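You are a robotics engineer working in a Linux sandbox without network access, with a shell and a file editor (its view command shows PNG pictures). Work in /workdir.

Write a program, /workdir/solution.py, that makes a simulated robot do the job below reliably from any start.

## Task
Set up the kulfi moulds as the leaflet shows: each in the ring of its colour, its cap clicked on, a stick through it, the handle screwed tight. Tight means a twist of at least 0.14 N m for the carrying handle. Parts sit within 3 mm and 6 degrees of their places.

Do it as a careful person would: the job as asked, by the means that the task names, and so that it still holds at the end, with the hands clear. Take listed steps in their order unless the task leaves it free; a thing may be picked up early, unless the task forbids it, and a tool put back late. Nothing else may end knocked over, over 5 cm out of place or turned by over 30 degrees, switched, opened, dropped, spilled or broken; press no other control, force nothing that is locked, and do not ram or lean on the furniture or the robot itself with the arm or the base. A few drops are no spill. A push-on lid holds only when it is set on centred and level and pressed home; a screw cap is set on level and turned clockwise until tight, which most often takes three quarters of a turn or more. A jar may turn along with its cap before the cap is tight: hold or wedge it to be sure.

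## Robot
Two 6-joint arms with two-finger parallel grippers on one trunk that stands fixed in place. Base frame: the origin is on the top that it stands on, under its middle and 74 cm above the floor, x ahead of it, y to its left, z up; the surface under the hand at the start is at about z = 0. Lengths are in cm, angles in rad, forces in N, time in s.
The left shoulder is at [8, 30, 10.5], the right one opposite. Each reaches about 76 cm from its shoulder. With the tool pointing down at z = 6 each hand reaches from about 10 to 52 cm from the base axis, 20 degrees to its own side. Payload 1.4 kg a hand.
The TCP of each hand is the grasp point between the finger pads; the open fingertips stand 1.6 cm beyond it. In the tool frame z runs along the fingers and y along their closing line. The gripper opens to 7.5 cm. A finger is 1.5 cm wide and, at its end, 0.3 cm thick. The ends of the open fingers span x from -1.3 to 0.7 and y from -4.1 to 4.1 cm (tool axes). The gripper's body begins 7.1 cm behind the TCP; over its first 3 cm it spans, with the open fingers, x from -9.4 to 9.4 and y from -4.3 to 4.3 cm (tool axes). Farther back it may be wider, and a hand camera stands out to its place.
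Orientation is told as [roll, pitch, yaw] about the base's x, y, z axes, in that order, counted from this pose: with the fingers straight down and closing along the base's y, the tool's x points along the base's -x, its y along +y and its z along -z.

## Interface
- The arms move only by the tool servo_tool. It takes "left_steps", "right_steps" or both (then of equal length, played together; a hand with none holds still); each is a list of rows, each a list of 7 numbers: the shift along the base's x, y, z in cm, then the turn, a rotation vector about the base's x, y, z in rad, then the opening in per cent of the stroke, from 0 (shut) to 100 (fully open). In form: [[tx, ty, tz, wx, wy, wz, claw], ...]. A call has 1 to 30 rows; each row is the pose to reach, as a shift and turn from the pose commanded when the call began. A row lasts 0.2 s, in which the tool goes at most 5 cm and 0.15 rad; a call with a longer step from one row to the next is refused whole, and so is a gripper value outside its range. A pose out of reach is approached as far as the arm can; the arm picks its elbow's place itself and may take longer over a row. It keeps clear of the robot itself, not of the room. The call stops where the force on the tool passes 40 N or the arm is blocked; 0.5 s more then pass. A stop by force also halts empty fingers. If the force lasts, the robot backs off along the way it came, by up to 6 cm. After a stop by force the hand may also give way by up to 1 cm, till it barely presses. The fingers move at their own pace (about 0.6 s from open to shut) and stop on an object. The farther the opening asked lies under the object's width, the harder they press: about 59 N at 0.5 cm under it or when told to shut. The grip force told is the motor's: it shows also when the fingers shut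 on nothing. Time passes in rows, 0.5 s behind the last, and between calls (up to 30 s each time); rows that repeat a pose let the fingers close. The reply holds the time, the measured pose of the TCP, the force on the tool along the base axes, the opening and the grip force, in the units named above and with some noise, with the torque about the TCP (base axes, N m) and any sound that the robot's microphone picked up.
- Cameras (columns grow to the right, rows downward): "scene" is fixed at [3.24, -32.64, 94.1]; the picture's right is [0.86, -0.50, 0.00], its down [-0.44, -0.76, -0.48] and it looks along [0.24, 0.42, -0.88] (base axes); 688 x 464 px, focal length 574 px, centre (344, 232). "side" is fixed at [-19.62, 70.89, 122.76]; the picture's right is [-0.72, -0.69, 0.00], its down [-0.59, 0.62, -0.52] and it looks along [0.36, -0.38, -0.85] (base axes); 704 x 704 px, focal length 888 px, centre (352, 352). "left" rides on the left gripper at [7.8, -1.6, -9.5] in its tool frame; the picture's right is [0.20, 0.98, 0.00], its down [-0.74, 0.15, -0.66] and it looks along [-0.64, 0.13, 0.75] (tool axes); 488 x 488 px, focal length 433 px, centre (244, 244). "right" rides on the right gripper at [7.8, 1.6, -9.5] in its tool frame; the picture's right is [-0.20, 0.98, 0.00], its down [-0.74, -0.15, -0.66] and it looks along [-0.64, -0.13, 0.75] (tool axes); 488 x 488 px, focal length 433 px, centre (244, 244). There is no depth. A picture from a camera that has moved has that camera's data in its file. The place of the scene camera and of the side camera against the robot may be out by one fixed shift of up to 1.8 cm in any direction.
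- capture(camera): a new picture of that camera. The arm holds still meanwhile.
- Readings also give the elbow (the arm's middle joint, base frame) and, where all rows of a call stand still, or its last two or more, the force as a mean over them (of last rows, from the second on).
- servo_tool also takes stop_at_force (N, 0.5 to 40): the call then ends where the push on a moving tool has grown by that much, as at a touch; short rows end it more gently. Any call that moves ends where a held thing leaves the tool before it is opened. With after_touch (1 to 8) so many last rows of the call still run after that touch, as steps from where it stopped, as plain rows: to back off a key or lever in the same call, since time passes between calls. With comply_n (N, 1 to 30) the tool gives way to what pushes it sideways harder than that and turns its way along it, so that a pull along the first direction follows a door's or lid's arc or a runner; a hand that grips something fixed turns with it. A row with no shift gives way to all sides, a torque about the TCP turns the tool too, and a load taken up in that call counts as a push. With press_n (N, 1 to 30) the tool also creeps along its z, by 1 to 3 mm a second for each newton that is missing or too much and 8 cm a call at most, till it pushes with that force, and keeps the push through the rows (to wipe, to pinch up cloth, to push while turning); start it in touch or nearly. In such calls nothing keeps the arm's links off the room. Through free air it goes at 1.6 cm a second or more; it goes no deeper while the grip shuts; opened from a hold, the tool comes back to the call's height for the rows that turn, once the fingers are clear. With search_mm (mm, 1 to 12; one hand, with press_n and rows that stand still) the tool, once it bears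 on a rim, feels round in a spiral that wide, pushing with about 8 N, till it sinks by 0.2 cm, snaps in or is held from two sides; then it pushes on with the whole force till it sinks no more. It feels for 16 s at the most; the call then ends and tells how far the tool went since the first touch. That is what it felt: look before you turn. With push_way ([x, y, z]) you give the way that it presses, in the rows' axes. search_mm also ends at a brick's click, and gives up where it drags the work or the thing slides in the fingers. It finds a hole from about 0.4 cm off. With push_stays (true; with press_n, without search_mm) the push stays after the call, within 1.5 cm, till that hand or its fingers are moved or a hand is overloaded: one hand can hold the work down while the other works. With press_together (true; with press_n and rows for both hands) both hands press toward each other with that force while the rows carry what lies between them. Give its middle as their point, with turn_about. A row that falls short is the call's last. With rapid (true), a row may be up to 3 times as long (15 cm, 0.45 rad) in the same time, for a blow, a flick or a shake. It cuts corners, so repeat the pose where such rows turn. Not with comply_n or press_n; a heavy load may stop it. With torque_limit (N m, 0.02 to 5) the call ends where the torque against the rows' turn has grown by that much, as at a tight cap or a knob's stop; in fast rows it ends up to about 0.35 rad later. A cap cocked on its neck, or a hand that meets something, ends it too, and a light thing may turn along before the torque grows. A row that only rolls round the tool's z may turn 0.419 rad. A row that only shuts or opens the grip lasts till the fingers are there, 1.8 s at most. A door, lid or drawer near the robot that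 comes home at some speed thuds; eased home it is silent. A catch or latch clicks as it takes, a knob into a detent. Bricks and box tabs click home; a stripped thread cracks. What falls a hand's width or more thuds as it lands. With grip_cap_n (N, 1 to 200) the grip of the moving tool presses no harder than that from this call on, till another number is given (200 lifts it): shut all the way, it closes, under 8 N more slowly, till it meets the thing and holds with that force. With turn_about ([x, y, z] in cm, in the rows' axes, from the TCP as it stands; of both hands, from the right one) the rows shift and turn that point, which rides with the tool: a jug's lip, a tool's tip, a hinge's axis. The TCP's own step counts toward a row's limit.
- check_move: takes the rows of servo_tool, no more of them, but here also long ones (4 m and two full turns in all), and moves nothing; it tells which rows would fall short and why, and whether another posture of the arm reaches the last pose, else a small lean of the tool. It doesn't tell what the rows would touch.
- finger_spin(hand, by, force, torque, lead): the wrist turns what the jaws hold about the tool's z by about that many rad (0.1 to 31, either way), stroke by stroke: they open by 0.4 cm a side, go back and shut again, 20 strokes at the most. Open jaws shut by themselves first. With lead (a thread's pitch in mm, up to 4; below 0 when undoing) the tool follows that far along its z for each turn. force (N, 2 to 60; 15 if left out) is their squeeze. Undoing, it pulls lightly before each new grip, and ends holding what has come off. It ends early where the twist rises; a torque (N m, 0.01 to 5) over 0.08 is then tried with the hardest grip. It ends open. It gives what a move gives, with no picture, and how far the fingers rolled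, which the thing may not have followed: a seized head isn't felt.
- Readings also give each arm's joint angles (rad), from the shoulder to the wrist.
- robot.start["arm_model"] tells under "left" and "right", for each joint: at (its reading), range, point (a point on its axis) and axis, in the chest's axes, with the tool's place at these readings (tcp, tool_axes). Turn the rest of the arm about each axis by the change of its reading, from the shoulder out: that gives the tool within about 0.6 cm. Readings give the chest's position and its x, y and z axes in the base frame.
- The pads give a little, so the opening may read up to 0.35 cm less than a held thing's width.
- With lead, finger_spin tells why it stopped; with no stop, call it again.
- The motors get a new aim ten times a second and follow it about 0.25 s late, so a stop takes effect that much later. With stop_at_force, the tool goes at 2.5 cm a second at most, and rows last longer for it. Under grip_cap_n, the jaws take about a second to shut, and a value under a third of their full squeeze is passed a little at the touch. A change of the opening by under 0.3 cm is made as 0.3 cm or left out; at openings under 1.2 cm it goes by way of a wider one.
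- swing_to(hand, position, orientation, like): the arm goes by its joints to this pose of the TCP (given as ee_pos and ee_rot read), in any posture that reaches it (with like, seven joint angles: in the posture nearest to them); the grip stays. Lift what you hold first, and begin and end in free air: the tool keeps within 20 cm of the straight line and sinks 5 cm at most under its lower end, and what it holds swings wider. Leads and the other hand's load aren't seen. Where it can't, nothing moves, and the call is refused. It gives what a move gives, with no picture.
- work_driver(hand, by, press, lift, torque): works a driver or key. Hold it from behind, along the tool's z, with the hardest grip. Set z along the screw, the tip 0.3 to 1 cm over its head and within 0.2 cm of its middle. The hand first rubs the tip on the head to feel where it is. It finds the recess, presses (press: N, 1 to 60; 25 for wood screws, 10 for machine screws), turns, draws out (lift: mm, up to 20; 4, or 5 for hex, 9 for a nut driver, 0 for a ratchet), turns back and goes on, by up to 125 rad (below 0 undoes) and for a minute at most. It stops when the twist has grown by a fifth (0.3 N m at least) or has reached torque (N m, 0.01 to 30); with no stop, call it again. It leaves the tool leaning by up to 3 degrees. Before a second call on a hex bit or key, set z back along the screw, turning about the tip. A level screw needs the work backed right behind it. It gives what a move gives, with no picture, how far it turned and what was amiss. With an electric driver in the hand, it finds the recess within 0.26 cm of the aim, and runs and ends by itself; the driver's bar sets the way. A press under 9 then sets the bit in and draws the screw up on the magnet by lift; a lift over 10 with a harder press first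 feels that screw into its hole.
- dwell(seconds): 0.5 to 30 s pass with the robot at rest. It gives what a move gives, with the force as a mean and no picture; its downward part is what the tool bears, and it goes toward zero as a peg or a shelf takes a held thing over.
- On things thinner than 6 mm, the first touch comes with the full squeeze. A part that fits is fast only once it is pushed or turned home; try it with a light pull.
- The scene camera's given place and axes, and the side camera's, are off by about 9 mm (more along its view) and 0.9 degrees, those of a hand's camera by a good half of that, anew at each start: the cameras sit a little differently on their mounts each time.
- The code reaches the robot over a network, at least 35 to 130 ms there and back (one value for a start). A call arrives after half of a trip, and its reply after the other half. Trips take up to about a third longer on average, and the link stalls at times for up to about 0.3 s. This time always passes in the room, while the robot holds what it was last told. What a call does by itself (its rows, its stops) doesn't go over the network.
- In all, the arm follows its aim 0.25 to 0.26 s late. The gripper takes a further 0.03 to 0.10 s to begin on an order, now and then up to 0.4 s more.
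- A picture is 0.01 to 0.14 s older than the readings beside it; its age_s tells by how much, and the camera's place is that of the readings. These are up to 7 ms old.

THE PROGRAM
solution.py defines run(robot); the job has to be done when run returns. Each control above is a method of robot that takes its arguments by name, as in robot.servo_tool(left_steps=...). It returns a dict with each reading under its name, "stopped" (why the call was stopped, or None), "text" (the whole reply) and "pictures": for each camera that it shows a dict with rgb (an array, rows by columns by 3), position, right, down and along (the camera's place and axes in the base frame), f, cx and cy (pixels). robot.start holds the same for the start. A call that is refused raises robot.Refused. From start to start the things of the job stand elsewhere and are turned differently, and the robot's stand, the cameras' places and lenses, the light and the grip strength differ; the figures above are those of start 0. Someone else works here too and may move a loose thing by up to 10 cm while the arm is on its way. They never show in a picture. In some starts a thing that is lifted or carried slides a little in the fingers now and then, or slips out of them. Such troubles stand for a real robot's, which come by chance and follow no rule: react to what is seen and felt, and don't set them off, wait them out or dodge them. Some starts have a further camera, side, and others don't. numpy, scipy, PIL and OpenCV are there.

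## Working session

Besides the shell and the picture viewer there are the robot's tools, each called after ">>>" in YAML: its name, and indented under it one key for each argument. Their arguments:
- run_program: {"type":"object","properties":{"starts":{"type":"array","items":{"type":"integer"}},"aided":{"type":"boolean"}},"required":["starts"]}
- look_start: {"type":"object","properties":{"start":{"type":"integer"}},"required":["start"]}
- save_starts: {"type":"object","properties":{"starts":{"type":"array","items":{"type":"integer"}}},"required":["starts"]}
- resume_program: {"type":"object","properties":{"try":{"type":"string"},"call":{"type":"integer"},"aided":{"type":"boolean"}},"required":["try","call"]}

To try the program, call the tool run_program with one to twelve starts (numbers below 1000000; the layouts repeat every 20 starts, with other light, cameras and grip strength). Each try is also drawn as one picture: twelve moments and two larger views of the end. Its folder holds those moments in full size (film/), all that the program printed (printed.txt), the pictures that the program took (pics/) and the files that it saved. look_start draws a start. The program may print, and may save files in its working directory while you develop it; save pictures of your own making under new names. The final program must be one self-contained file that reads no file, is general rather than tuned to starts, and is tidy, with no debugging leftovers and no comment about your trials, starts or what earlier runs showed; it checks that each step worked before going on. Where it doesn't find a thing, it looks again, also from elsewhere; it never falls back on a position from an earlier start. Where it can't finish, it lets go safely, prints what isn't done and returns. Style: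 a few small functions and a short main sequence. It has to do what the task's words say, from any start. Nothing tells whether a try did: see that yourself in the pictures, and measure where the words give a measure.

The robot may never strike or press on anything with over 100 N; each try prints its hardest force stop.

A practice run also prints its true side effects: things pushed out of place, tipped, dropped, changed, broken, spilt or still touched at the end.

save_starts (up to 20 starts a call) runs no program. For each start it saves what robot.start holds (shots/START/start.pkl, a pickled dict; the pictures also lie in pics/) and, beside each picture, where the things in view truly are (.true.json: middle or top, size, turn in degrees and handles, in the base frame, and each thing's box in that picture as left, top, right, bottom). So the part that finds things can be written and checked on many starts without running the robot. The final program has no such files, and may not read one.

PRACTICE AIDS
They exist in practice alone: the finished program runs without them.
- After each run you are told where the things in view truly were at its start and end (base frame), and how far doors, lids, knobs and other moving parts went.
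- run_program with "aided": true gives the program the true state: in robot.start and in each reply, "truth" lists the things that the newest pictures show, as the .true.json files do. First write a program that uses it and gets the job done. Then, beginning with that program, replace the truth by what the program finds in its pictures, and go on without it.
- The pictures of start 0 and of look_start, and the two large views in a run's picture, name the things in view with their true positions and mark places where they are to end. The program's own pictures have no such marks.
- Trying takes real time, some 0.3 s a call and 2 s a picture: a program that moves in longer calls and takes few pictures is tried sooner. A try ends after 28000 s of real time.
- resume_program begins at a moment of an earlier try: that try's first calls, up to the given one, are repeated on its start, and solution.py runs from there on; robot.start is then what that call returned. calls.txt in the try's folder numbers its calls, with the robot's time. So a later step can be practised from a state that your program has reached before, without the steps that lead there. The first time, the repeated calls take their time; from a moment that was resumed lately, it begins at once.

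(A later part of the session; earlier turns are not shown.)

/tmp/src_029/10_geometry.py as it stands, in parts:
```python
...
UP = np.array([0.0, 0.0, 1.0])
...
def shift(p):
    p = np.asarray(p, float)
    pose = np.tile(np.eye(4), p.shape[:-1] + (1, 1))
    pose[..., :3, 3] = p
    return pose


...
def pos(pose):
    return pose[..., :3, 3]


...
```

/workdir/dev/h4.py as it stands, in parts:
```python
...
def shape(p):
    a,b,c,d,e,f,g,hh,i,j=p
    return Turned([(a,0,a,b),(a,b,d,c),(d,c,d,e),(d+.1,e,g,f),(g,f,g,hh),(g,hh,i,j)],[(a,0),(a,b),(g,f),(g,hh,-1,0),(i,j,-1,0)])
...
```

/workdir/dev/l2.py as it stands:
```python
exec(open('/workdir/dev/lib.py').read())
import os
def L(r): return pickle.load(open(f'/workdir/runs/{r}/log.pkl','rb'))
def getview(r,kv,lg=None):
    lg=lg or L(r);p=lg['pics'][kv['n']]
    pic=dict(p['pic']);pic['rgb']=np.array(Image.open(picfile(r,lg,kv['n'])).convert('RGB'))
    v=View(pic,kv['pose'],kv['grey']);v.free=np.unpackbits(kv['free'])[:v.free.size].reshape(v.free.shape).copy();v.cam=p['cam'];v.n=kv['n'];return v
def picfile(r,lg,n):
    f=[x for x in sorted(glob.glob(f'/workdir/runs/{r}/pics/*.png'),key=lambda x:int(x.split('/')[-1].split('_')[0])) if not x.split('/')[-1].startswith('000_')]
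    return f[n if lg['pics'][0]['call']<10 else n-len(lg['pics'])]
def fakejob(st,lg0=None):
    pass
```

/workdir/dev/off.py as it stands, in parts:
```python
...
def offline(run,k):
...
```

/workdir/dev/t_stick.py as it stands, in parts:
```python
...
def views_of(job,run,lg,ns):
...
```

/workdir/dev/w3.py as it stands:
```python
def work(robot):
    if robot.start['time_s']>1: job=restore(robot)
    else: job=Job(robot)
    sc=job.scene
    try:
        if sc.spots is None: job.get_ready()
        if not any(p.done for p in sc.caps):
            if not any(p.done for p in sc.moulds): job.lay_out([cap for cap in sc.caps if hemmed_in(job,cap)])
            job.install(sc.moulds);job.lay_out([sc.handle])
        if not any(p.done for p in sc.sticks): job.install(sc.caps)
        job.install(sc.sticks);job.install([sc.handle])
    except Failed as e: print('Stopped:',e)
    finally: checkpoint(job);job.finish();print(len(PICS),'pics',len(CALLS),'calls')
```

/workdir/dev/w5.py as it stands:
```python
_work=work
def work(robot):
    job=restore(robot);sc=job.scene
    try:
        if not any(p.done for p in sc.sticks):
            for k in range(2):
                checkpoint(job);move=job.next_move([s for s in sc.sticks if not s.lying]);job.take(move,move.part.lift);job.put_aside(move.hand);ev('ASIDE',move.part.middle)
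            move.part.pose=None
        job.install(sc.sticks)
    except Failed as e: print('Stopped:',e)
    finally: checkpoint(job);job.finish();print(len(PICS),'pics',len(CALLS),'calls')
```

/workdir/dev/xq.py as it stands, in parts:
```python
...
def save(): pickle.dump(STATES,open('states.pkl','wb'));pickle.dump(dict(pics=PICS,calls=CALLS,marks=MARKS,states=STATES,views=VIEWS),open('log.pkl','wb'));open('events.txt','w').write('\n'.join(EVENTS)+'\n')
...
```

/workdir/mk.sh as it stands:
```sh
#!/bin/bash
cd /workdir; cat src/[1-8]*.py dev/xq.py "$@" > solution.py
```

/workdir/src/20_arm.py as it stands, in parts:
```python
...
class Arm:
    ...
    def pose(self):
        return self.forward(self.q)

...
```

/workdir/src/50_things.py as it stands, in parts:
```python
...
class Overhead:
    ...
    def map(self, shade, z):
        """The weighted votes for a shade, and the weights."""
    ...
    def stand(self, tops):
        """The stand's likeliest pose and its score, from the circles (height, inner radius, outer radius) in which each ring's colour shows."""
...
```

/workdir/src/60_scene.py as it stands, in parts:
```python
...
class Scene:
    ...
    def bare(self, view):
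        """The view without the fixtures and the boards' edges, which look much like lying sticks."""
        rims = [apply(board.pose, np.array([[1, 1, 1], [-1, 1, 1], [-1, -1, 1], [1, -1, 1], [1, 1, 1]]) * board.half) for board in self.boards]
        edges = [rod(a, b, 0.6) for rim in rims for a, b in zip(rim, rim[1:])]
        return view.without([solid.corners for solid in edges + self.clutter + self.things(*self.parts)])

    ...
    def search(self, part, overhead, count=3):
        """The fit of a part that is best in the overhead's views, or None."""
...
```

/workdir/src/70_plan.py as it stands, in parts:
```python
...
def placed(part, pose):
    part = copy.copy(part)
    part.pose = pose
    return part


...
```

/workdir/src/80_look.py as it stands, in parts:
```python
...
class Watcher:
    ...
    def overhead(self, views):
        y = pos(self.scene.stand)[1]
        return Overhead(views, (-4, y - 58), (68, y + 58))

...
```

```bash
cd /workdir && cat dev/t_stick.py dev/off.py dev/ed.py dev/ev.sh; ls runs | tail -30; python3 dev/t_stick.py 029_start22 22 193 206
```

```text
exec(open('/workdir/dev/off.py').read())
def Q(o,s):
    P=shift(o[s+'_ee_pos']);P[:3,:3]=Rotation.from_euler('xyz',o[s+'_ee_rot']).as_matrix();return inverse(BASES[s],P@turn(1,np.pi))
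def views_of(job,run,lg,ns):
    out=[]
    for n in ns:
        p=lg['pics'][n]
        if p['cam'] not in('left','right'): continue
        for h in job.hands: h.q=Q(p['read'],h.side);h.width=p['read'][h.side+'_grip_width']
        pic=dict(p['pic']);pic['rgb']=np.array(Image.open(picfile(run,lg,n)).convert('RGB'))
        out.append(job.look(job.hands[p['cam']=='right'],pic))
    return out
if __name__=='__main__' and len(sys.argv)>1:
    run,k=sys.argv[1],int(sys.argv[2]);job=offline(run,k);lg=L(run);sc=job.scene;views=views_of(job,run,lg,range(int(sys.argv[3]),int(sys.argv[4])+1))
    for s in sc.sticks:
        if not s.done: s.pose=None
    for s in [s for s in sc.sticks if not s.done]:
        t=time.time();f=sc.search(s,job.overhead(views));print(f and (round(f.merit,2),round(f.support,2),f.seen,placed(s,f.pose).middle,f.pose[:3,2]),round(time.time()-t,1))
        s.pose=f and f.pose
    print([(x['centre'],x['tilt']) for x in lg['pics'][int(sys.argv[4])]['truth'] if 'stick' in x['name'] and x['tilt']>20])
    o=job.overhead([sc.bare(v) for v in views]) if hasattr(sc,'bare') else None
    if o: m=o.map('thin wood',1.0);Image.fromarray((255*m[...,0]/(m[...,1]+.08)).astype(np.uint8)).resize((m.shape[1]*5,m.shape[0]*5)).save('/workdir/v/m.png')
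exec(open('/workdir/dev/l2.py').read())
def ev(*a): pass
def checkpoint(j): pass
def offline(run,k):
    S=pickle.load(open(f'/workdir/runs/{run}/states.pkl','rb'));st=S[k]
    job=Job.__new__(Job);sc=job.scene=Scene();job.corrections=st['corr']
    sc.stand,sc.spots=st['stand'],st['spots']
    if 'fixtures' in st: st['leaflet'],st['holder']=st['fixtures'][:2],st['fixtures'][2:]
    for n in('boards','leaflet','holder','clutter'): setattr(sc,n,[Solid(*x) for x in st[n]])
    for p,d in zip(sc.parts,st['parts']): vars(p).update(d)
    job.hands=[]
    for side,d,d0 in zip(('left','right'),st['hands'],S[0]['hands']):
        h=Hand.__new__(Hand);h.side=side;h.nominal=BASES[side];c=h.camera=HandCamera.__new__(HandCamera);c.arm=h;c.mount,c.told,c.grey=d['mount'],d['told'],d['grey']
        h.q,h.width,h.base,h.offset,h.aim,h.opening,h.held,h.lookouts=d['q'],d['width'],d['base'],d['offset'],d['aim'],d['opening'],d['held'],d0['lookouts']
        h.part=None if d['part'] is None else sc.parts[d['part']];h.parking=np.array([1.4 if side=='left' else -1.4,-.4,1.3,1.1,0,0]);job.hands.append(h)
    return job
def tiltof(P): return np.round(np.arccos(np.clip(abs(P[...,2,2]),0,1))/DEG)
def edit(p,*pairs):
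    p='/workdir/'+p;s=open(p).read()
    for a,b in pairs:
        assert a in s,(p,a)
        s=s.replace(a,b)
    open(p,'w').write(s)
def between_(p,a,b,new):
    p='/workdir/'+p;s=open(p).read();i=s.index(a);j=s.index(b,i) if b else len(s);open(p,'w').write(s[:i]+new+s[j:])
#!/bin/bash
# ev.sh run [grep-v pattern]
grep -a -v -E "${2:-settle|let_go}" /workdir/runs/$1/events.txt | grep -a -E '^c[0-9]' | cut -d' ' -f2,4- | sed 's/\[ */[/g; s/  */ /g' | cut -c1-${3:-130}
020_start28
021_start28
022_start28
023_start28
024_start28
025_start28
026_start28
027_start0
027_start28
028_start20
028_start22
028_start23
028_start24
028_start25
028_start26
028_start27
028_start29
028_start31
028_start32
028_start33
028_start34
029_start22
029_start24
029_start26
029_start27
029_start33
029_start40
029_start45
029_start49
029_start55
(np.float64(0.75), np.float64(0.82), np.int64(270), array([ 64.15, -24.38,   0.69]), array([ 0.8 , -0.59,  0.06])) 0.9
(np.float64(0.38), np.float64(0.42), np.int64(194), array([45.12, 10.77,  0.45]), array([-0.1 , -0.99,  0.02])) 0.9
(np.float64(0.33), np.float64(0.42), np.int64(90), array([47.28, 32.41,  0.67]), array([-0.37, -0.93,  0.06])) 0.9
(np.float64(0.02), np.float64(0.15), np.int64(15), array([44.92, 11.  ,  0.33]), array([-0.16, -0.99,  0.  ])) 0.9
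[([18.8, 6.6, 0.3], 90)]
```

```bash
cd /workdir && cat dev/l2.py; python3 - <<'E'
exec(open('/workdir/dev/off.py').read())
job=offline('029_start22',22);sc=job.scene
print(sc.stand[:3,3],[ (pos(c.pose),c.half) for c in sc.clutter],[pos(b.pose) for b in sc.boards],pos(sc.holder[0].pose))
print(sc.spots.min(0),sc.spots.max(0))
E
python3 dev/vm.py 0.6 4 029_start22 193 194 195 196 197 198 199 200 201 202 203 204 205 206
```

```text
exec(open('/workdir/dev/lib.py').read())
import os
def L(r): return pickle.load(open(f'/workdir/runs/{r}/log.pkl','rb'))
def getview(r,kv,lg=None):
    lg=lg or L(r);p=lg['pics'][kv['n']]
    pic=dict(p['pic']);pic['rgb']=np.array(Image.open(picfile(r,lg,kv['n'])).convert('RGB'))
    v=View(pic,kv['pose'],kv['grey']);v.free=np.unpackbits(kv['free'])[:v.free.size].reshape(v.free.shape).copy();v.cam=p['cam'];v.n=kv['n'];return v
def picfile(r,lg,n):
    f=[x for x in sorted(glob.glob(f'/workdir/runs/{r}/pics/*.png'),key=lambda x:int(x.split('/')[-1].split('_')[0])) if not x.split('/')[-1].startswith('000_')]
    return f[n if lg['pics'][0]['call']<10 else n-len(lg['pics'])]
def fakejob(st,lg0=None):
    pass
[33.25 11.01  0.  ] [(array([26.5 , 63.19,  0.  ]), array([5.25, 8.  , 2.5 ], dtype=float32)), (array([26.5 , 63.19,  0.  ]), array([ 6.25,  9.  , 11.  ], dtype=float32)), (array([ 58.  , -41.06,   0.  ]), array([6. , 9.5, 2.5], dtype=float32)), (array([ 58.  , -41.06,   0.  ]), array([ 7. , 10.5, 11. ], dtype=float32))] [array([32.06, 35.24, -0.01]), array([ 33.88, -14.09,  -0.01])] [ 44.8  -13.08   2.2 ]
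[ -4.   -47.06   0.  ] [66.   66.94  0.  ]
```

View /workdir/v/m.png

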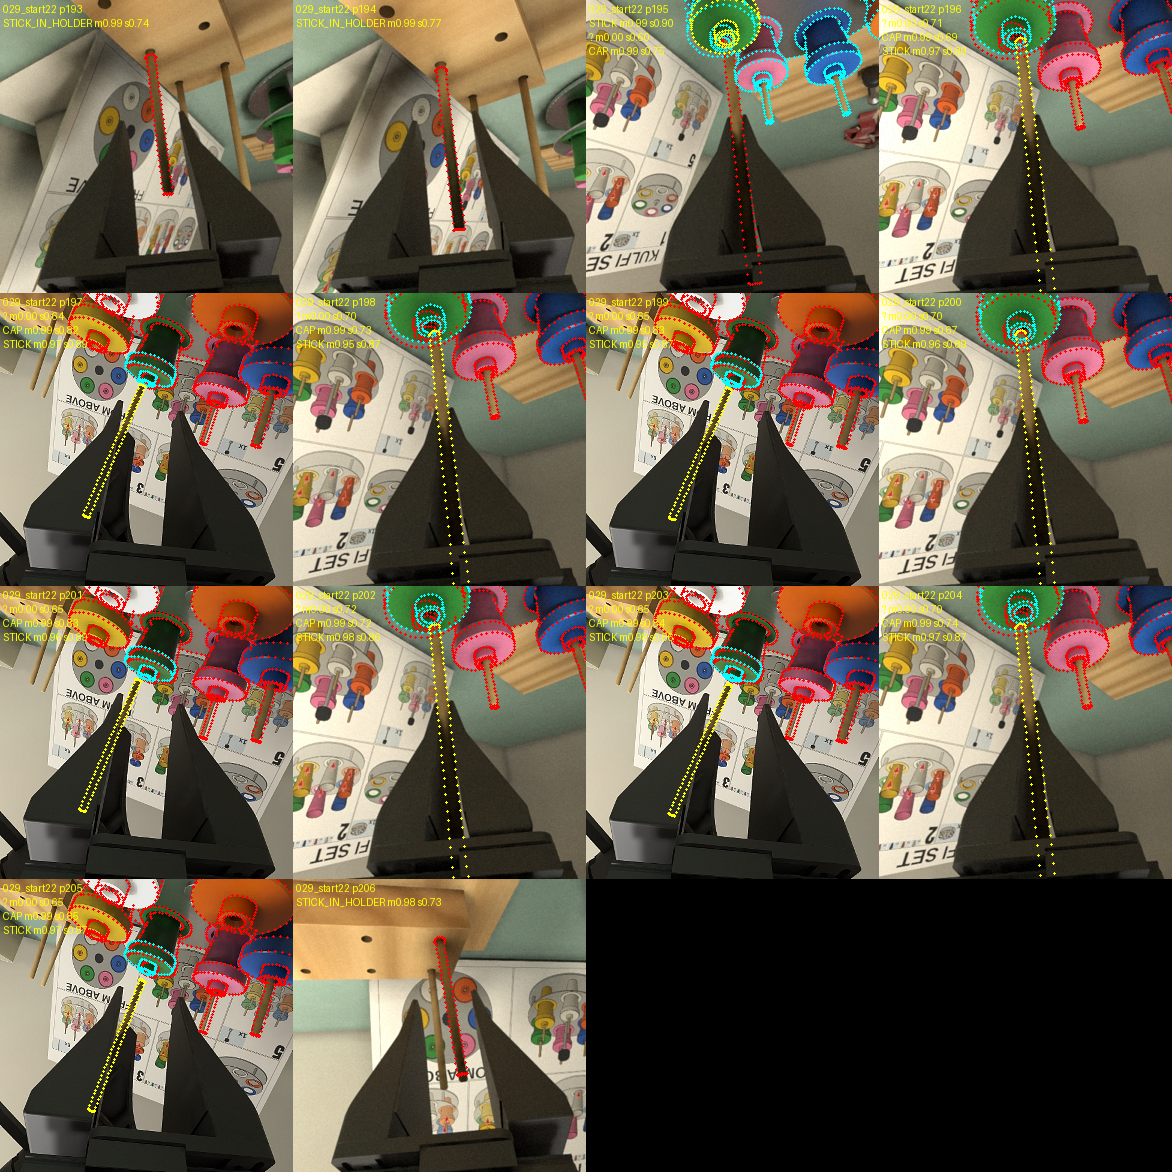

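```bash
cd /workdir && dev/ev.sh 029_start22 "settle|let_go|head pan|fit " 110 | grep -a -n -E "MOVE|FAILED|search|##" | tail -50
```

```text
11:p28 search orange cap 26 0.75 
12:p28 search yellow cap 26 0.79 e[0.37 0.11 -0.05] 0/0
13:p28 search green cap 26 0.82 e[0.14 -0.13 0.09] 17/17
14:p28 search white mould 26 0.71 e[-0.18 0.07 0.01] 0/0
15:p28 search white cap 26 0.65 
16:p28 search handle 26 0.68 
17:p28 MOVE 0 call 75 yellow mould left 0.6 False 0.1
26:p32 MOVE 1 call 104 pink mould left 0.6 False 0.1
35:p36 MOVE 2 call 136 orange mould left 0.6 False 0.1
44:p40 MOVE 3 call 166 white mould left 0.9 False 0.1
53:p44 MOVE 4 call 198 blue mould left 0.8 False 0.0
62:p48 MOVE 5 call 224 green mould left 7.4 [14. 0.94 0. ] 0.5
66:p51 FAILED a straight move leaves the arm's reach
67:p52 MOVE 6 call 253 green mould left 10.0 [14. 0.94 0. ] 0.5
71:p55 MOVE 7 call 270 green mould right 0.6 False 0.1
87:p64 MOVE 9 call 320 handle left 2.3 [28. 46.99 0.9 ] 0.8
91:p67 MOVE 10 call 337 yellow cap right 2.7 False 0.3
108:p73 ## None ['heard: snap']
110:p73 MOVE 11 call 386 orange cap left 3.0 False 0.3
123:p78 ## None ['heard: snap']
125:p78 MOVE 12 call 425 pink cap left 3.0 False 0.2
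141:p86 ## None ['heard: snap']
143:p86 MOVE 13 call 475 white cap left 3.9 False 0.1
156:p91 ## None ['heard: snap']
158:p91 MOVE 14 call 507 green cap right 4.6 False 0.1
179:p101 ## None ['heard: snap']
181:p101 MOVE 15 call 587 blue cap right 4.1 [14. 6.94 0. ] 1.2
185:p104 MOVE 16 call 603 blue cap left 2.3 False 0.1
197:p109 ## None ['heard: snap']
205:p112 MOVE 18 call 644 pink stick left 2.2 False 0.2
206:p113 search pink stick 1 0.32 
207:p113 FAILED the pink stick isn't where it was
208:p118 MOVE 19 call 649 pink stick right 2.5 False 0.2
221:p127 MOVE 20 call 706 blue stick right 2.1 False 0.1
233:p134 MOVE 21 call 749 green stick right 2.0 False 0.1
248:p149 FAILED the green stick has turned in the fingers
276:p176 FAILED the green stick doesn't go in
277:p191 FAILED the place for the green stick can't be made out
278:p192 MOVE 22 call 1003 green stick right 1.3 False 0.1
293:p205 MOVE 23 call 1058 orange stick right 1.3 False 0.1
297:p218 ## None ['heard: thud, thud']
299:p225 FAILED no clear way for the arm
301:p226 FAILED no clear way for the arm
303:p227 FAILED no clear way for the arm
304:p228 MOVE 24 call 1121 orange stick right 0.6 False 0.1
305:p229 search orange stick 1 0.5 
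307:p229 FAILED the orange stick can't be taken as planned
308:p229 MOVE 25 call 1123 orange stick left 1.3 False 0.1
309:p230 search orange stick 1 0.39 
310:p230 FAILED the orange stick isn't where it was
```

```bash
cd /workdir && python3 dev/t_stick.py 029_start22 22 177 191; python3 - <<'E'
import sys;sys.argv=['x']
exec(open('/workdir/dev/t_stick.py').read())
run='029_start22';job=offline(run,22);lg=L(run);sc=job.scene
print([(s.done,None if s.pose is None else pos(s.pose)) for s in sc.sticks])
views=views_of(job,run,lg,range(193,207))
s=[s for s in sc.sticks if s.pose is None][0]
f=sc.search(s,job.overhead(views));print(f and (round(f.merit,2),round(f.support,2),f.seen,placed(s,f.pose).middle,f.pose[:3,2]))
E
```

```text
(np.float64(0.16), np.float64(0.4), np.int64(359), array([36.75, 35.12,  1.3 ]), array([-1.  , -0.04,  0.01])) 1.0
(np.float64(0.31), np.float64(0.44), np.int64(166), array([40.7 , 34.23,  1.23]), array([-1., -0.,  0.])) 1.0
(np.float64(0.29), np.float64(0.5), np.int64(86), array([27.  , 20.53,  0.84]), array([ 0.77, -0.64, -0.06])) 0.9
(np.float64(0.17), np.float64(0.33), np.int64(67), array([29.08, 24.18,  0.76]), array([ 0.98, -0.2 , -0.07])) 1.0
[([24.4, 2.8, 35.6], 113)]
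[(True, array([39.15, 14.33,  1.11])), (False, array([22.  ,  0.94,  0.3 ])), (False, array([42.66, -8.14,  0.9 ])), (True, array([33.24, 17.95,  1.08])), (False, array([ 46.8 , -13.02,   0.9 ])), (False, array([46.65, -8.02,  0.9 ]))]Traceback (most recent call last):
  File "<stdin>", line 6, in <module>
IndexError: list index out of range
```

```bash
cd /workdir && python3 - <<'E'
import sys;sys.argv=['x']
exec(open('/workdir/dev/t_stick.py').read())
run='029_start22';job=offline(run,22);lg=L(run);sc=job.scene
views=views_of(job,run,lg,range(193,207))
s=sc.sticks[1];s.pose=None
f=sc.search(s,job.overhead(views));print(f and (round(f.merit,2),round(f.support,2),f.seen,placed(s,f.pose).middle,f.pose[:3,2]))
E
```

```text
(np.float64(0.06), np.float64(0.26), np.int64(76), array([48.85, 32.04,  0.55]), array([-0.09, -1.  ,  0.04]))
```

```bash
cd /workdir && ./mk.sh dev/w2.py dev/w3.py dev/w5.py && python3 -c "exec(open('solution.py').read())"
```

```text
(no output)
```

>>> resume_program:
  try: "029_start49"
  call: 527
  aided: true

```text
start 49: the program ran to its end; ended at 2274 s after 651 calls; force stops 0; side effects: none; picture: runs/030_start49/film.png
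truly, at the start (base frame, cm): kulfi stand middle [28.0, 21.0, 3.3], turned -90.0 degrees; yellow kulfi mould middle [23.9, 32.4, 4.8], turned -4.0 degrees; bamboo stick middle [34.9, 1.1, 7.7], turned 93.0 degrees; green kulfi mould middle [12.8, 51.0, 5.3], turned -35.0 degrees; bamboo stick middle [35.1, -3.9, 7.7], turned 93.0 degrees; pink kulfi mould middle [34.0, 34.8, 5.3], turned 87.0 degrees; bamboo stick middle [35.3, -8.9, 7.7], turned 93.0 degrees; blue kulfi mould middle [22.7, 41.2, 5.3], turned 40.0 degrees; bamboo stick middle [38.9, 1.3, 7.7], turned 93.0 degrees; orange kulfi mould middle [31.5, 45.5, 5.3], turned 91.0 degrees; bamboo stick middle [39.1, -3.7, 7.7], turned 93.0 degrees; white kulfi mould middle [21.3, 54.7, 5.3], turned 177.0 degrees; bamboo stick middle [39.3, -8.7, 7.7], turned 93.0 degrees; yellow mould cap middle [13.1, -12.7, 1.9], turned 105.0 degrees; green mould cap middle [26.2, -14.8, 1.9], turned -176.0 degrees; pink mould cap middle [10.1, -4.6, 1.4], turned 18.0 degrees
truly, at the end (base frame, cm): kulfi stand middle [28.0, 21.0, 3.3], turned -90.0 degrees; yellow kulfi mould middle [28.0, 14.0, 5.1], turned 47.0 degrees; bamboo stick middle [28.1, 14.0, 7.9], turned 105.0 degrees; green kulfi mould middle [34.0, 17.5, 5.1], turned -162.0 degrees; bamboo stick middle [27.9, 28.1, 7.9], turned 92.0 degrees; pink kulfi mould middle [34.0, 24.5, 5.1], turned 87.0 degrees; bamboo stick middle [21.9, 24.4, 7.9], turned 92.0 degrees; blue kulfi mould middle [28.0, 28.0, 5.1], turned -20.0 degrees; bamboo stick middle [33.8, 49.9, 1.2], turned -151.0 degrees; orange kulfi mould middle [21.9, 24.5, 5.1], turned 88.0 degrees; bamboo stick middle [34.0, 24.5, 7.9], turned 158.0 degrees; white kulfi mould middle [21.9,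 17.6, 5.1], turned 97.0 degrees; bamboo stick middle [34.0, 17.4, 7.9], turned 96.0 degrees; yellow mould cap middle [28.0, 14.0, 9.7], turned 163.0 degrees; green mould cap middle [34.0, 17.5, 9.7], turned -87.0 degrees; pink mould cap middle [34.0, 24.5, 9.7], turned -49.0 degrees
Mishap: the white stick isn't where it was
Mishap: the white stick isn't where it was
Mishap: the white stick isn't where it was
Mishap: the white stick is nowhere to be seen
Mishap: the white stick isn't where it was
Mishap: the white stick isn't where it was
Mishap: the white stick isn't where it was
Mishap: the white stick can't be taken as planned
Stopped: not every stick could be put in its place
Not done: white stick, handle
221 pics 651 calls
```

```bash
cd /workdir; dev/ev.sh 030_start49 "settle|let_go|head pan|fit . stand|fit CAP|miss|ready|dipped" 130 | head -150
```

```text
p-1 state 0.008086212969108076 /workdir/runs/029_start49/states.pkl 876.9 877.0
p-1 MOVE 0 call 527 green stick left 2.1 False 0.2
p0 fit STICK_IN_HOLDER wood f0.98 s0.93 n77 [0.05 0.01 -0.1 ] [-0.5 0.1 -0. ]
p0 .spot green stick 
p1 fit STICK_IN_HOLDER wood f0.87 s0.95 n77 [-0.02 -0.03 0.04] [-0.4 0.2 -0. ]
p1 .spot green stick 
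p1 .take green stick left cost 2.1 tilt 38 w 0.49 held [-0.46 0. 6.2 ]
p2 fit STICK wood f0.99 s0.93 n32 [-0.19 -0.14 -0.18] [-0.2 -2.3 0.1]
p2 ASIDE [5.75 59.01 0.3 ]
p2 MOVE 1 call 548 green stick left 1.1 False 0.2
p3 fit STICK_IN_HOLDER wood f0.98 s0.85 n83 [-0.39 0.24 0.13] [1.1 0.1 -0.1]
p3 .spot green stick 
p4 fit STICK_IN_HOLDER wood f0.93 s0.89 n83 [-0.04 0.04 0.06] [0.6 0. -0. ]
p4 .spot green stick 
p4 .take green stick left cost 1.1 tilt 29 w 0.46 held [-0.45 0. 6.61]
p5 fit STICK wood f0.96 s0.86 n33 [-0.26 -0.12 -0.11] [-0. -2.8 0. ]
p5 ASIDE [29.71 41.51 1.2 ]
p21 search green stick 10 0.52 
p21 MOVE 2 call 566 blue stick left 2.1 False 0.2
p22 fit STICK_IN_HOLDER wood f0.99 s0.91 n77 [-0.23 -0.14 0.22] [-0.1 0.6 0. ]
p22 .spot blue stick 
p23 fit STICK_IN_HOLDER wood f0.96 s0.90 n78 [0.12 0.16 0.03] [-0.1 0.8 -0. ]
p23 .spot blue stick 
p23 .take blue stick left cost 2.1 tilt 37 w 0.49 held [-0.51 0. 6.02]
p24 fit STICK wood f0.98 s0.88 n30 [-0.25 -0.05 0.04] [-0. -0. 0.]
p24 .find_seat [0.12 -0.39 1.86 1.36 -0.35 0.77] tilt 28
p24 .watch [-15.85 -20.21 7.5 ]
p26 fit STICK wood f0.99 s0.88 n59 [0. 0.03 -0.1 ] [0. -0.3 -0. ]
p26 fit STICK wood f0.99 s0.88 n59 [0. 0.03 -0.1 ] [0. -0.3 -0. ]
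p28 fit STICK wood f0.94 s0.91 n59 [0.01 -0.03 -0.05] [0.1 -0.2 -0.1]
p28 fit STICK wood f0.94 s0.91 n59 [0.01 -0.03 -0.05] [0.1 -0.2 -0.1]
p28 enter [0.05 0.07 8.7 ] [0.3 0.9 3.3]
p28 stick [0.14 -0.1 7.58] [1.5 1.4 1.7]
p28 MOVE 3 call 637 pink stick left 0.9 False 0.2
p29 fit STICK_IN_HOLDER wood f0.97 s0.89 n84 [-0.1 0.02 0.24] [1.3 0. -0. ]
p29 .spot pink stick 
p30 fit STICK_IN_HOLDER wood f0.95 s0.87 n84 [-0.09 0.14 0.06] [0.9 -0. -0. ]
p30 .spot pink stick 
p30 .take pink stick left cost 0.9 tilt 30 w 0.49 held [-0.48 0. 6.7 ]
p31 fit STICK wood f0.99 s0.91 n34 [-0.18 -0.01 0.12] [0.1 0.1 -0.1]
p31 .find_seat [-0.21 -0.34 1.85 1.15 0. -0.03] tilt 30
p31 .watch [-6.14 -24.75 7.32]
p33 fit STICK wood f0.99 s0.82 n66 [0.01 0.01 -0.17] [-0.1 -0.3 0.1]
p33 fit STICK wood f0.99 s0.82 n66 [0.01 0.01 -0.17] [-0.1 -0.3 0.1]
p35 fit STICK wood f0.98 s0.82 n66 [0.03 -0.03 -0.02] [0.1 -0.4 -0. ]
p35 fit STICK wood f0.98 s0.82 n66 [0.03 -0.03 -0.02] [0.1 -0.4 -0. ]
p37 fit STICK wood f0.99 s0.82 n66 [0.05 0.02 -0.13] [-0. 0.1 0. ]
p37 fit STICK wood f0.99 s0.82 n66 [0.05 0.02 -0.13] [-0. 0.1 0. ]
p37 enter [0.06 0.05 8.78] [2.3 0.1 2.3]
p37 stick [0.02 0.03 7.62] [2.3 0.5 2. ]
p37 MOVE 4 call 680 orange stick left 1.0 False 0.1
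p38 fit STICK_IN_HOLDER wood f0.98 s0.83 n83 [0.02 -0.09 0.38] [-0.9 0.4 -0. ]
p38 .spot orange stick 
p39 fit STICK_IN_HOLDER wood f0.98 s0.83 n83 [-0.01 -0.03 -0.01] [-0.9 -0.1 0.1]
p39 .spot orange stick 
p39 .take orange stick left cost 1.0 tilt 30 w 0.49 held [-0.56 0. 6.69]
p40 fit STICK wood f0.97 s0.93 n32 [-0.25 0.02 -0.01] [-0. -0.6 0. ]
p40 .find_seat [-0.49 -0.73 2.01 1.42 0.13 -0.26] tilt 30
p40 .watch [-6.19 -24.83 7.19]
p42 fit STICK wood f0.97 s0.82 n64 [0.12 -0.02 -0.18] [-0.1 0.4 0. ]
p42 fit STICK wood f0.97 s0.82 n64 [0.12 -0.02 -0.18] [-0.1 0.4 0. ]
p44 fit STICK wood f0.98 s0.86 n63 [-0.05 -0.06 -0.03] [0.2 -0.7 -0.1]
p44 fit STICK wood f0.98 s0.86 n63 [-0.05 -0.06 -0.03] [0.2 -0.7 -0.1]
p44 enter [-0.01 -0.05 8.88] [0.3 -0.1 1. ]
p44 stick [0.07 0.08 7.71] [0.5 0. 1.2]
p44 MOVE 5 call 720 green stick left 0.6 False 0.1
p45 fit STICK_IN_HOLDER wood f0.99 s0.86 n83 [0.25 -0.51 -0.02] [-0.8 -0.4 -0. ]
p45 .spot green stick 
p46 fit STICK_IN_HOLDER wood f0.93 s0.85 n83 [-0.09 0.05 0.13] [-0.5 -0. -0. ]
p46 .spot green stick 
p46 .take green stick left cost 0.6 tilt 30 w 0.46 held [-0.44 0. 6.86]
p47 fit STICK wood f0.99 s0.95 n34 [0.07 0.03 -0.08] [-0.2 -0.7 0.1]
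p47 .find_seat [-0.26 -0.2 1.73 1.22 -0.31 0.56] tilt 30
p47 .watch [-19.59 -16.41 7.15]
p49 fit STICK wood f0.96 s0.89 n67 [0.16 -0.04 -0.51] [0.2 2. -0.2]
p49 fit STICK wood f0.96 s0.89 n67 [0.16 -0.04 -0.51] [0.2 2. -0.2]
p51 fit STICK wood f0.83 s0.85 n67 [0.15 -0.06 -0.4 ] [0.2 0.6 -0.1]
p51 fit STICK wood f0.83 s0.85 n67 [0.15 -0.06 -0.4 ] [0.2 0.6 -0.1]
p53 fit STICK wood f0.85 s0.82 n67 [0.05 0.01 -0.06] [-0.2 -0.5 0.1]
p53 fit STICK wood f0.85 s0.82 n67 [0.05 0.01 -0.06] [-0.2 -0.5 0.1]
p53 enter [-0.06 0.05 8.63] [-0.1 -0.2 1.8]
p53 stick [0.01 0.04 7.5 ] [0.2 -0.5 1.2]
p53 MOVE 6 call 757 yellow stick left 4.1 False 0.0
p54 fit STICK wood f0.99 s0.77 n90 [-0.02 0.03 0.22] [0. -2. 0.6]
p54 .spot yellow stick 
p55 fit STICK wood f0.99 s0.75 n90 [-0.07 0.05 0.21] [0. -1.4 0. ]
p55 .spot yellow stick 
p55 .take yellow stick left cost 4.1 tilt 39 w 0.46 held [-1.39 0. 4.95]
p56 fit STICK wood f0.96 s0.78 n28 [0.03 -0.12 0.18] [0.6 0.6 -0.8]
p56 .find_seat [-0.71 -0.69 2.19 0.91 0.11 -0.13] tilt 45
p56 .watch [-11.2 -22.91 7.12]
p58 fit STICK wood f0.94 s0.75 n80 [-0.14 0.04 0.29] [-0.2 -3.4 0.2]
p58 fit STICK wood f0.94 s0.75 n80 [-0.14 0.04 0.29] [-0.2 -3.4 0.2]
p60 fit STICK wood f0.96 s0.75 n93 [0.12 -0.02 -0.28] [-0. -0.1 0. ]
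p60 fit STICK wood f0.96 s0.75 n93 [0.12 -0.02 -0.28] [-0. -0.1 0. ]
p62 fit STICK wood f0.95 s0.74 n93 [-0.02 0.02 -0. ] [-0.1 0. 0.1]
p62 fit STICK wood f0.95 s0.74 n93 [-0.02 0.02 -0. ] [-0.1 0. 0.1]
p62 enter [-0.18 -0.1 8.75] [0. -1.4 2.7]
p62 stick [-0.08 0.03 7.37] [-0.1 -0.6 1.9]
p62 MOVE 7 call 798 white stick left 7.1 False 0.2
p63 fit STICK wood f0.99 s0.13 n98 [0.43 0.36 0.15] [-1.6 -1. 0.4]
p63 search white stick 1 0.21 
p63 fit STICK wood f0.99 s0.15 n98 [0.54 0.05 0.03] [0.2 0.1 2.1]
p63 FAILED the white stick isn't where it was
p81 search white stick 10 0.46 
p84 search white stick 13 0.41 
p87 search white stick 16 0.43 
p87 MOVE 8 call 802 white stick left 5.1 False 0.0
p88 fit STICK wood f0.99 s0.21 n83 [-0.29 0.24 0.02] [-0.1 0.9 -2.5]
p88 search white stick 1 0.01 
p88 fit STICK wood f0.99 s0.23 n74 [0.66 0.31 0.17] [-0. -0.1 -2.1]
p88 FAILED the white stick isn't where it was
p105 search white stick 10 0.37 
p108 search white stick 13 0.45 
p111 search white stick 16 0.47 
p111 MOVE 9 call 864 white stick left 6.3 False 0.0
p112 fit STICK wood f1.00 s0.23 n93 [-0.81 -0.14 0. ] [0. -1. 0.7]
p112 search white stick 1 0.24 
p112 fit STICK wood f1.00 s0.23 n97 [0.05 -0.43 -0.13] [-0. 0.7 -1. ]
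p112 FAILED the white stick isn't where it was
p129 search white stick 10 0.41 
p132 search white stick 13 0.39 
p134 search white stick 15 0.4 
p136 FAILED the white stick is nowhere to be seen
p146 search white stick 10 0.36 
p149 search white stick 13 0.47 
p149 MOVE 11 call 975 white stick left 7.5 False 0.0
p150 fit STICK wood f0.99 s0.31 n45 [-0.01 -0.64 0.13] [0. -1.1 -1. ]
p150 search white stick 1 0.2 
p150 fit STICK wood f0.99 s0.32 n45 [0.03 -0.63 0.11] [0. -1.4 -1. ]
p150 FAILED the white stick isn't where it was
p168 search white stick 10 0.49 
p171 search white stick 13 0.46 
p171 MOVE 12 call 1012 white stick left 6.7 False 0.0
p172 fit STICK wood f0.99 s0.48 n92 [-0.14 0.42 -0.58] [-2. -1.2 0.4]
p172 search white stick 1 0.13 
p172 fit STICK wood f0.99 s0.48 n91 [-0.03 0.28 -0.62] [-2.4 -1.4 0.6]
p172 FAILED the white stick isn't where it was
p189 search white stick 10 0.4 
p192 search white stick 13 0.4 
p195 search white stick 16 0.42 
p195 MOVE 13 call 1062 white stick left 8.9 False 0.0
p196 fit STICK wood f1.00 s0.24 n82 [-0.51 -0.07 0.14] [0. -0.7 -0.4]
p196 search white stick 1 None None
p196 fit STICK wood f1.00 s0.26 n76 [0.24 -0.09 0.43] [0.1 -3.4 -0.4]
p196 FAILED the white stick isn't where it was
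p213 search white stick 10 0.49 
p216 search white stick 13 0.44 
p219 search white stick 16 0.43 
p219 MOVE 14 call 1121 white stick left 10.8 False 0.0
```

```bash
cd /workdir && ls -la runs/030_start49 | head -20; head -c 1500 runs/030_start49/calls.txt; ls runs/030_start49/pics | head; ls runs/030_start49/pics | wc -l; tail -3 runs/030_start49/events.txt; nproc; uptime
```

```text
total 9292
drwxr-xr-x  4 agent agent    4096 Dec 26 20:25 .
drwxr-xr-x 73 agent agent    4096 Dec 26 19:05 ..
-rw-r--r--  1 agent agent   26749 Jan  1  1970 calls.txt
-rw-r--r--  1 agent agent   18243 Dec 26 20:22 events.txt
drwxr-xr-x  2 agent agent    4096 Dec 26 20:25 film
-rw-r--r--  1 agent agent 1475331 Jan  1  1970 film.png
-rw-r--r--  1 agent agent 7358521 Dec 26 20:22 log.pkl
drwxr-xr-x  2 agent agent   20480 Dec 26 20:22 pics
-rw-r--r--  1 agent agent     454 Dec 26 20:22 printed.txt
-rw-r--r--  1 agent agent  117937 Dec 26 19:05 solution.py
-rw-r--r--  1 agent agent  465628 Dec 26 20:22 states.pkl
1 2.5 s servo_tool
2 4.5 s servo_tool
3 9.1 s servo_tool
4 13.6 s servo_tool
5 13.7 s capture
6 13.8 s capture
7 19.9 s servo_tool
8 20.0 s capture
9 22.2 s servo_tool
10 22.3 s capture
11 25.4 s servo_tool
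12 25.4 s capture
13 27.9 s servo_tool
14 28.0 s capture
15 30.8 s servo_tool
16 30.9 s capture
17 33.9 s servo_tool
18 34.0 s capture
19 36.5 s servo_tool
20 36.5 s capture
21 43.1 s servo_tool
22 49.6 s servo_tool
23 51.1 s servo_tool
24 51.2 s capture
25 57.8 s servo_tool
26 61.2 s servo_tool
27 61.3 s capture
28 68.1 s servo_tool
29 71.9 s servo_tool
30 71.9 s capture
31 74.6 s servo_tool
32 74.7 s capture
33 77.2 s servo_tool
34 77.3 s capture
35 83.9 s servo_tool
36 88.7 s servo_tool
37 88.8 s capture
38 92.3 s servo_tool
39 92.3 s capture
40 96.1 s servo_tool
41 96.2 s capture
42 102.8 s servo_tool
43 106.4 s servo_tool
44 106.5 s capture
45 109.1 s servo_tool
46 109.1 s capture
47 115.7 s servo_tool
48 117.3 s servo_tool
49 123.9 s servo_tool
50 124.7 s servo_tool
51 124.8 s capture
52 127.9 s servo_tool
53 128.0 s capture
54 134.4 s servo_tool
55 134.5 s capture
56 141.1 s servo_tool
57 142.4 s servo_tool
58 142.5 s capture
59 149.2 s servo_tool
60 150.0 s servo_tool
61 150.0 s capture
62 156.2 s servo_tool
63 156.3 s capture
64 162.1 s servo_tool
65 162.2 s capture
66 162.2 s capture
67 175.0 s servo_tool
68 175.1 s capture
69 177.3 s servo_tool
70 177.4 s capture
71 179.8 s servo_tool
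72 179.8 s capture
73 185.6 s servo_tool
74 192.2 s servo_tool
75 196.4 s serv1000_right.json
1000_right.png
1002_right.json
1002_right.png
1005_right.json
1005_right.png
1007_right.json
1007_right.png
1009_right.json
1009_right.png
444
c1176 p220 t2266 FAILED the white stick can't be taken as planned
c1176 p220 t2266 FAILED not every stick could be put in its place
c1178 p220 t2274 cpu 53 MB 247
2
 20:25:37 up 13:27,  0 users,  load average: 0.05, 0.01, 0.00
```

```bash
cd /workdir && python3 dev/vm.py 0.6 4 030_start49 5 63 11 12 13 14 15 16 17 18 19 20
```

```text
(no output)
```

View /workdir/v/m.png

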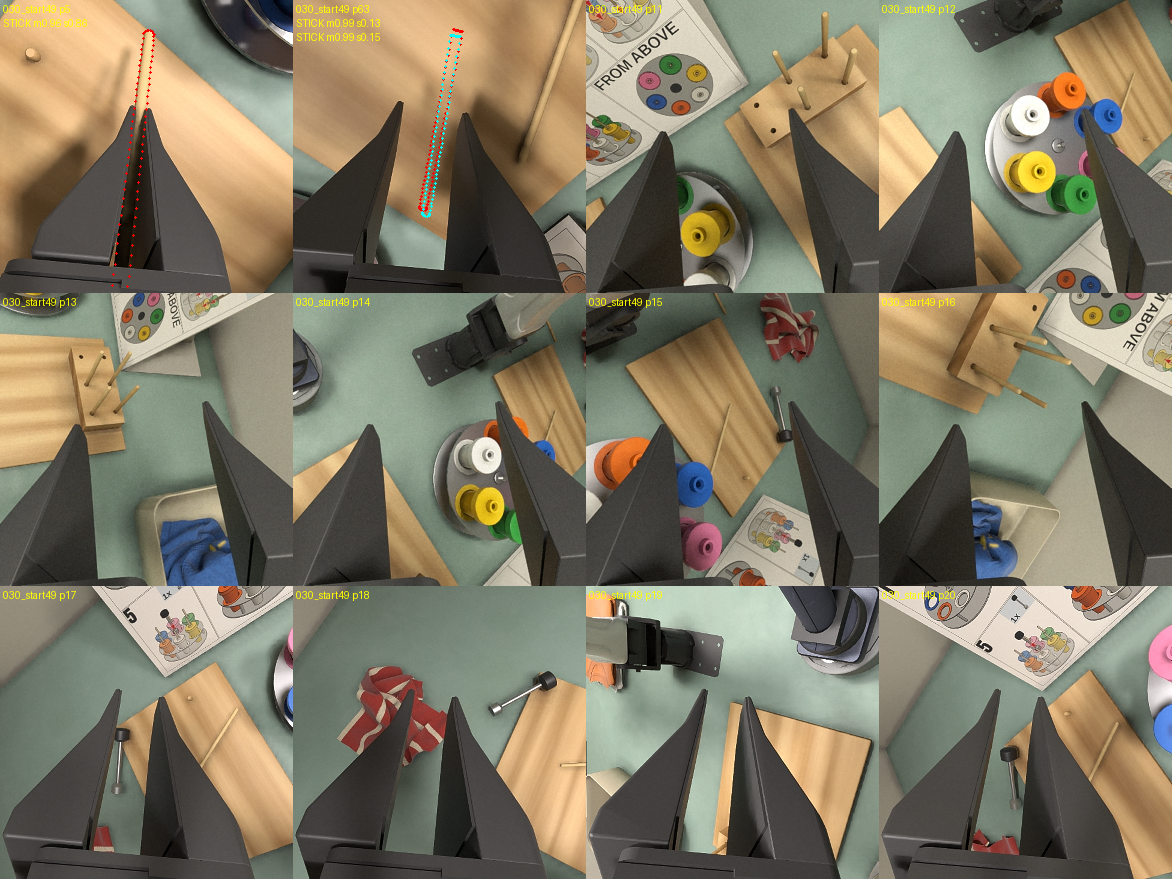

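```bash
cd /workdir && python3 - <<'E'
exec(open('/workdir/dev/l2.py').read())
lg=L('030_start49')
last=None
for n,p in enumerate(lg['pics']):
    t=[(x['centre'],x.get('turn'),x['tilt']) for x in p['truth'] or [] if 'stick' in x['name'] and x['tilt']>20]
    if t!=last and t: print(n,round(p['read']['time_s']),t)
    last=t or last
S=lg['states']
for k,st in enumerate(S):
    print(k,st['npic'],[None if d['pose'] is None else (pos(d['pose']@shift(6.75*UP)).round(1),d['pose'][:3,2].round(2)) for d in st['parts'][12:18] if not d['done'] and (d['pose'] is None or d['pose'][2,2]<.6)])
E
```

```text
2 916 [([6.0, 59.2, 6.1], None, 73)]
3 936 [([6.0, 59.0, 0.3], None, 90)]
5 957 [([6.0, 59.0, 0.3], None, 90), ([30.1, 41.2, 7.7], None, 64)]
6 968 [([6.0, 59.0, 0.3], None, 90), ([29.7, 41.3, 1.2], None, 90)]
56 1327 [([29.7, 41.3, 1.2], None, 90)]
63 1376 [([33.8, 49.9, 1.2], None, 90)]
0 0 []
1 3 [(array([ 5.7, 59. ,  0.3]), array([-1., -0.,  0.]))]
2 6 [(array([ 5.7, 59. ,  0.3]), array([-1., -0.,  0.])), None]
3 29 [(array([ 5.7, 59. ,  0.3]), array([-1., -0.,  0.])), (array([29.8, 41.7,  0.7]), array([ 0.5 , -0.87, -0.07]))]
4 38 [(array([ 5.7, 59. ,  0.3]), array([-1., -0.,  0.])), (array([29.8, 41.7,  0.7]), array([ 0.5 , -0.87, -0.07]))]
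5 45 [(array([ 5.7, 59. ,  0.3]), array([-1., -0.,  0.])), (array([29.8, 41.7,  0.7]), array([ 0.5 , -0.87, -0.07]))]
6 54 [(array([ 5.7, 59. ,  0.3]), array([-1., -0.,  0.])), (array([29.8, 41.7,  0.7]), array([ 0.5 , -0.87, -0.07]))]
7 63 [(array([29.8, 41.7,  0.7]), array([ 0.5 , -0.87, -0.07]))]
8 64 [None]
9 89 [None]
10 113 [None]
11 137 [None]
12 151 [None]
13 173 [None]
14 197 [None]
15 221 [(array([35.8, 46.4,  0.4]), array([ 0.49, -0.87,  0.03]))]
```

```bash
cd /workdir && cat > dev/t_st2.py <<'E'
import sys;A=sys.argv[1:];sys.argv=['x']
exec(open('/workdir/dev/t_stick.py').read())
run='030_start49';lg=L(run);job=offline(run,8);sc=job.scene
print([(pos(b.pose),b.pose[:2,0]) for b in sc.boards])
s=[s for s in sc.sticks if s.pose is None][0]
for a,b in [(12,21),(72,81),(72,87),(96,105),(96,111),(120,129),(137,149),(159,171),(180,195),(204,219)][:int(A[0]) if A else 99]:
    views=views_of(job,run,lg,range(a,b+1))
    t=time.time();f=sc.search(s,job.overhead(views));print(a,b,f and (round(f.merit,2),round(f.support,2),f.seen,placed(s,f.pose).middle,f.pose[:3,2]),round(time.time()-t,1))
    if a==72 and b==87:
        o=job.overhead([sc.bare(v) for v in views]);m=o.map('thin wood',1.0);Image.fromarray((255*m[...,0]/(m[...,1]+.08)).astype(np.uint8)).resize((m.shape[1]*5,m.shape[0]*5)).save('/workdir/v/n.png')
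E
python3 dev/t_st2.py; python3 dev/vm.py 0.6 4 030_start49 76 77 78 79 80 81 82 83 84 85 86 87 88 112 150 172
```

```text
[(array([26.8 , -4.21, -0.01]), array([1.  , 0.05])), (array([27.14, 45.06, -0.01]), array([1.  , 0.01]))]
12 21 (np.float64(0.51), np.float64(0.6), np.int64(253), array([29.76, 41.83,  0.77]), array([ 0.5 , -0.87, -0.06])) 0.9
72 81 (np.float64(0.46), np.float64(0.53), np.int64(353), array([35.49, 46.05,  1.12]), array([ 0.5 , -0.87, -0.01])) 0.8
72 87 (np.float64(0.43), np.float64(0.58), np.int64(302), array([18.74, 43.8 ,  1.5 ]), array([-1.  , -0.08,  0.04])) 1.0
96 105 (np.float64(0.37), np.float64(0.56), np.int64(343), array([22.58, 44.27,  0.85]), array([-1.  ,  0.01, -0.05])) 0.8
96 111 (np.float64(0.47), np.float64(0.58), np.int64(391), array([23.66, 44.18,  1.08]), array([-1.  , -0.02, -0.02])) 1.0
120 129 (np.float64(0.41), np.float64(0.5), np.int64(288), array([36.31, 46.07,  0.77]), array([ 0.5 , -0.86, -0.06])) 0.8
137 149 (np.float64(0.47), np.float64(0.6), np.int64(387), array([23.47, 44.16,  1.14]), array([-1.  , -0.04, -0.01])) 0.9
159 171 (np.float64(0.46), np.float64(0.56), np.int64(314), array([36.05, 45.97,  1.09]), array([ 0.49, -0.87, -0.02])) 0.9
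180 195 (np.float64(0.42), np.float64(0.58), np.int64(294), array([18.97, 44.08,  1.21]), array([-1.  , -0.04,  0.  ])) 1.0
204 219 (np.float64(0.43), np.float64(0.55), np.int64(343), array([36.15, 45.98,  0.94]), array([ 0.5 , -0.86, -0.04])) 1.0
```

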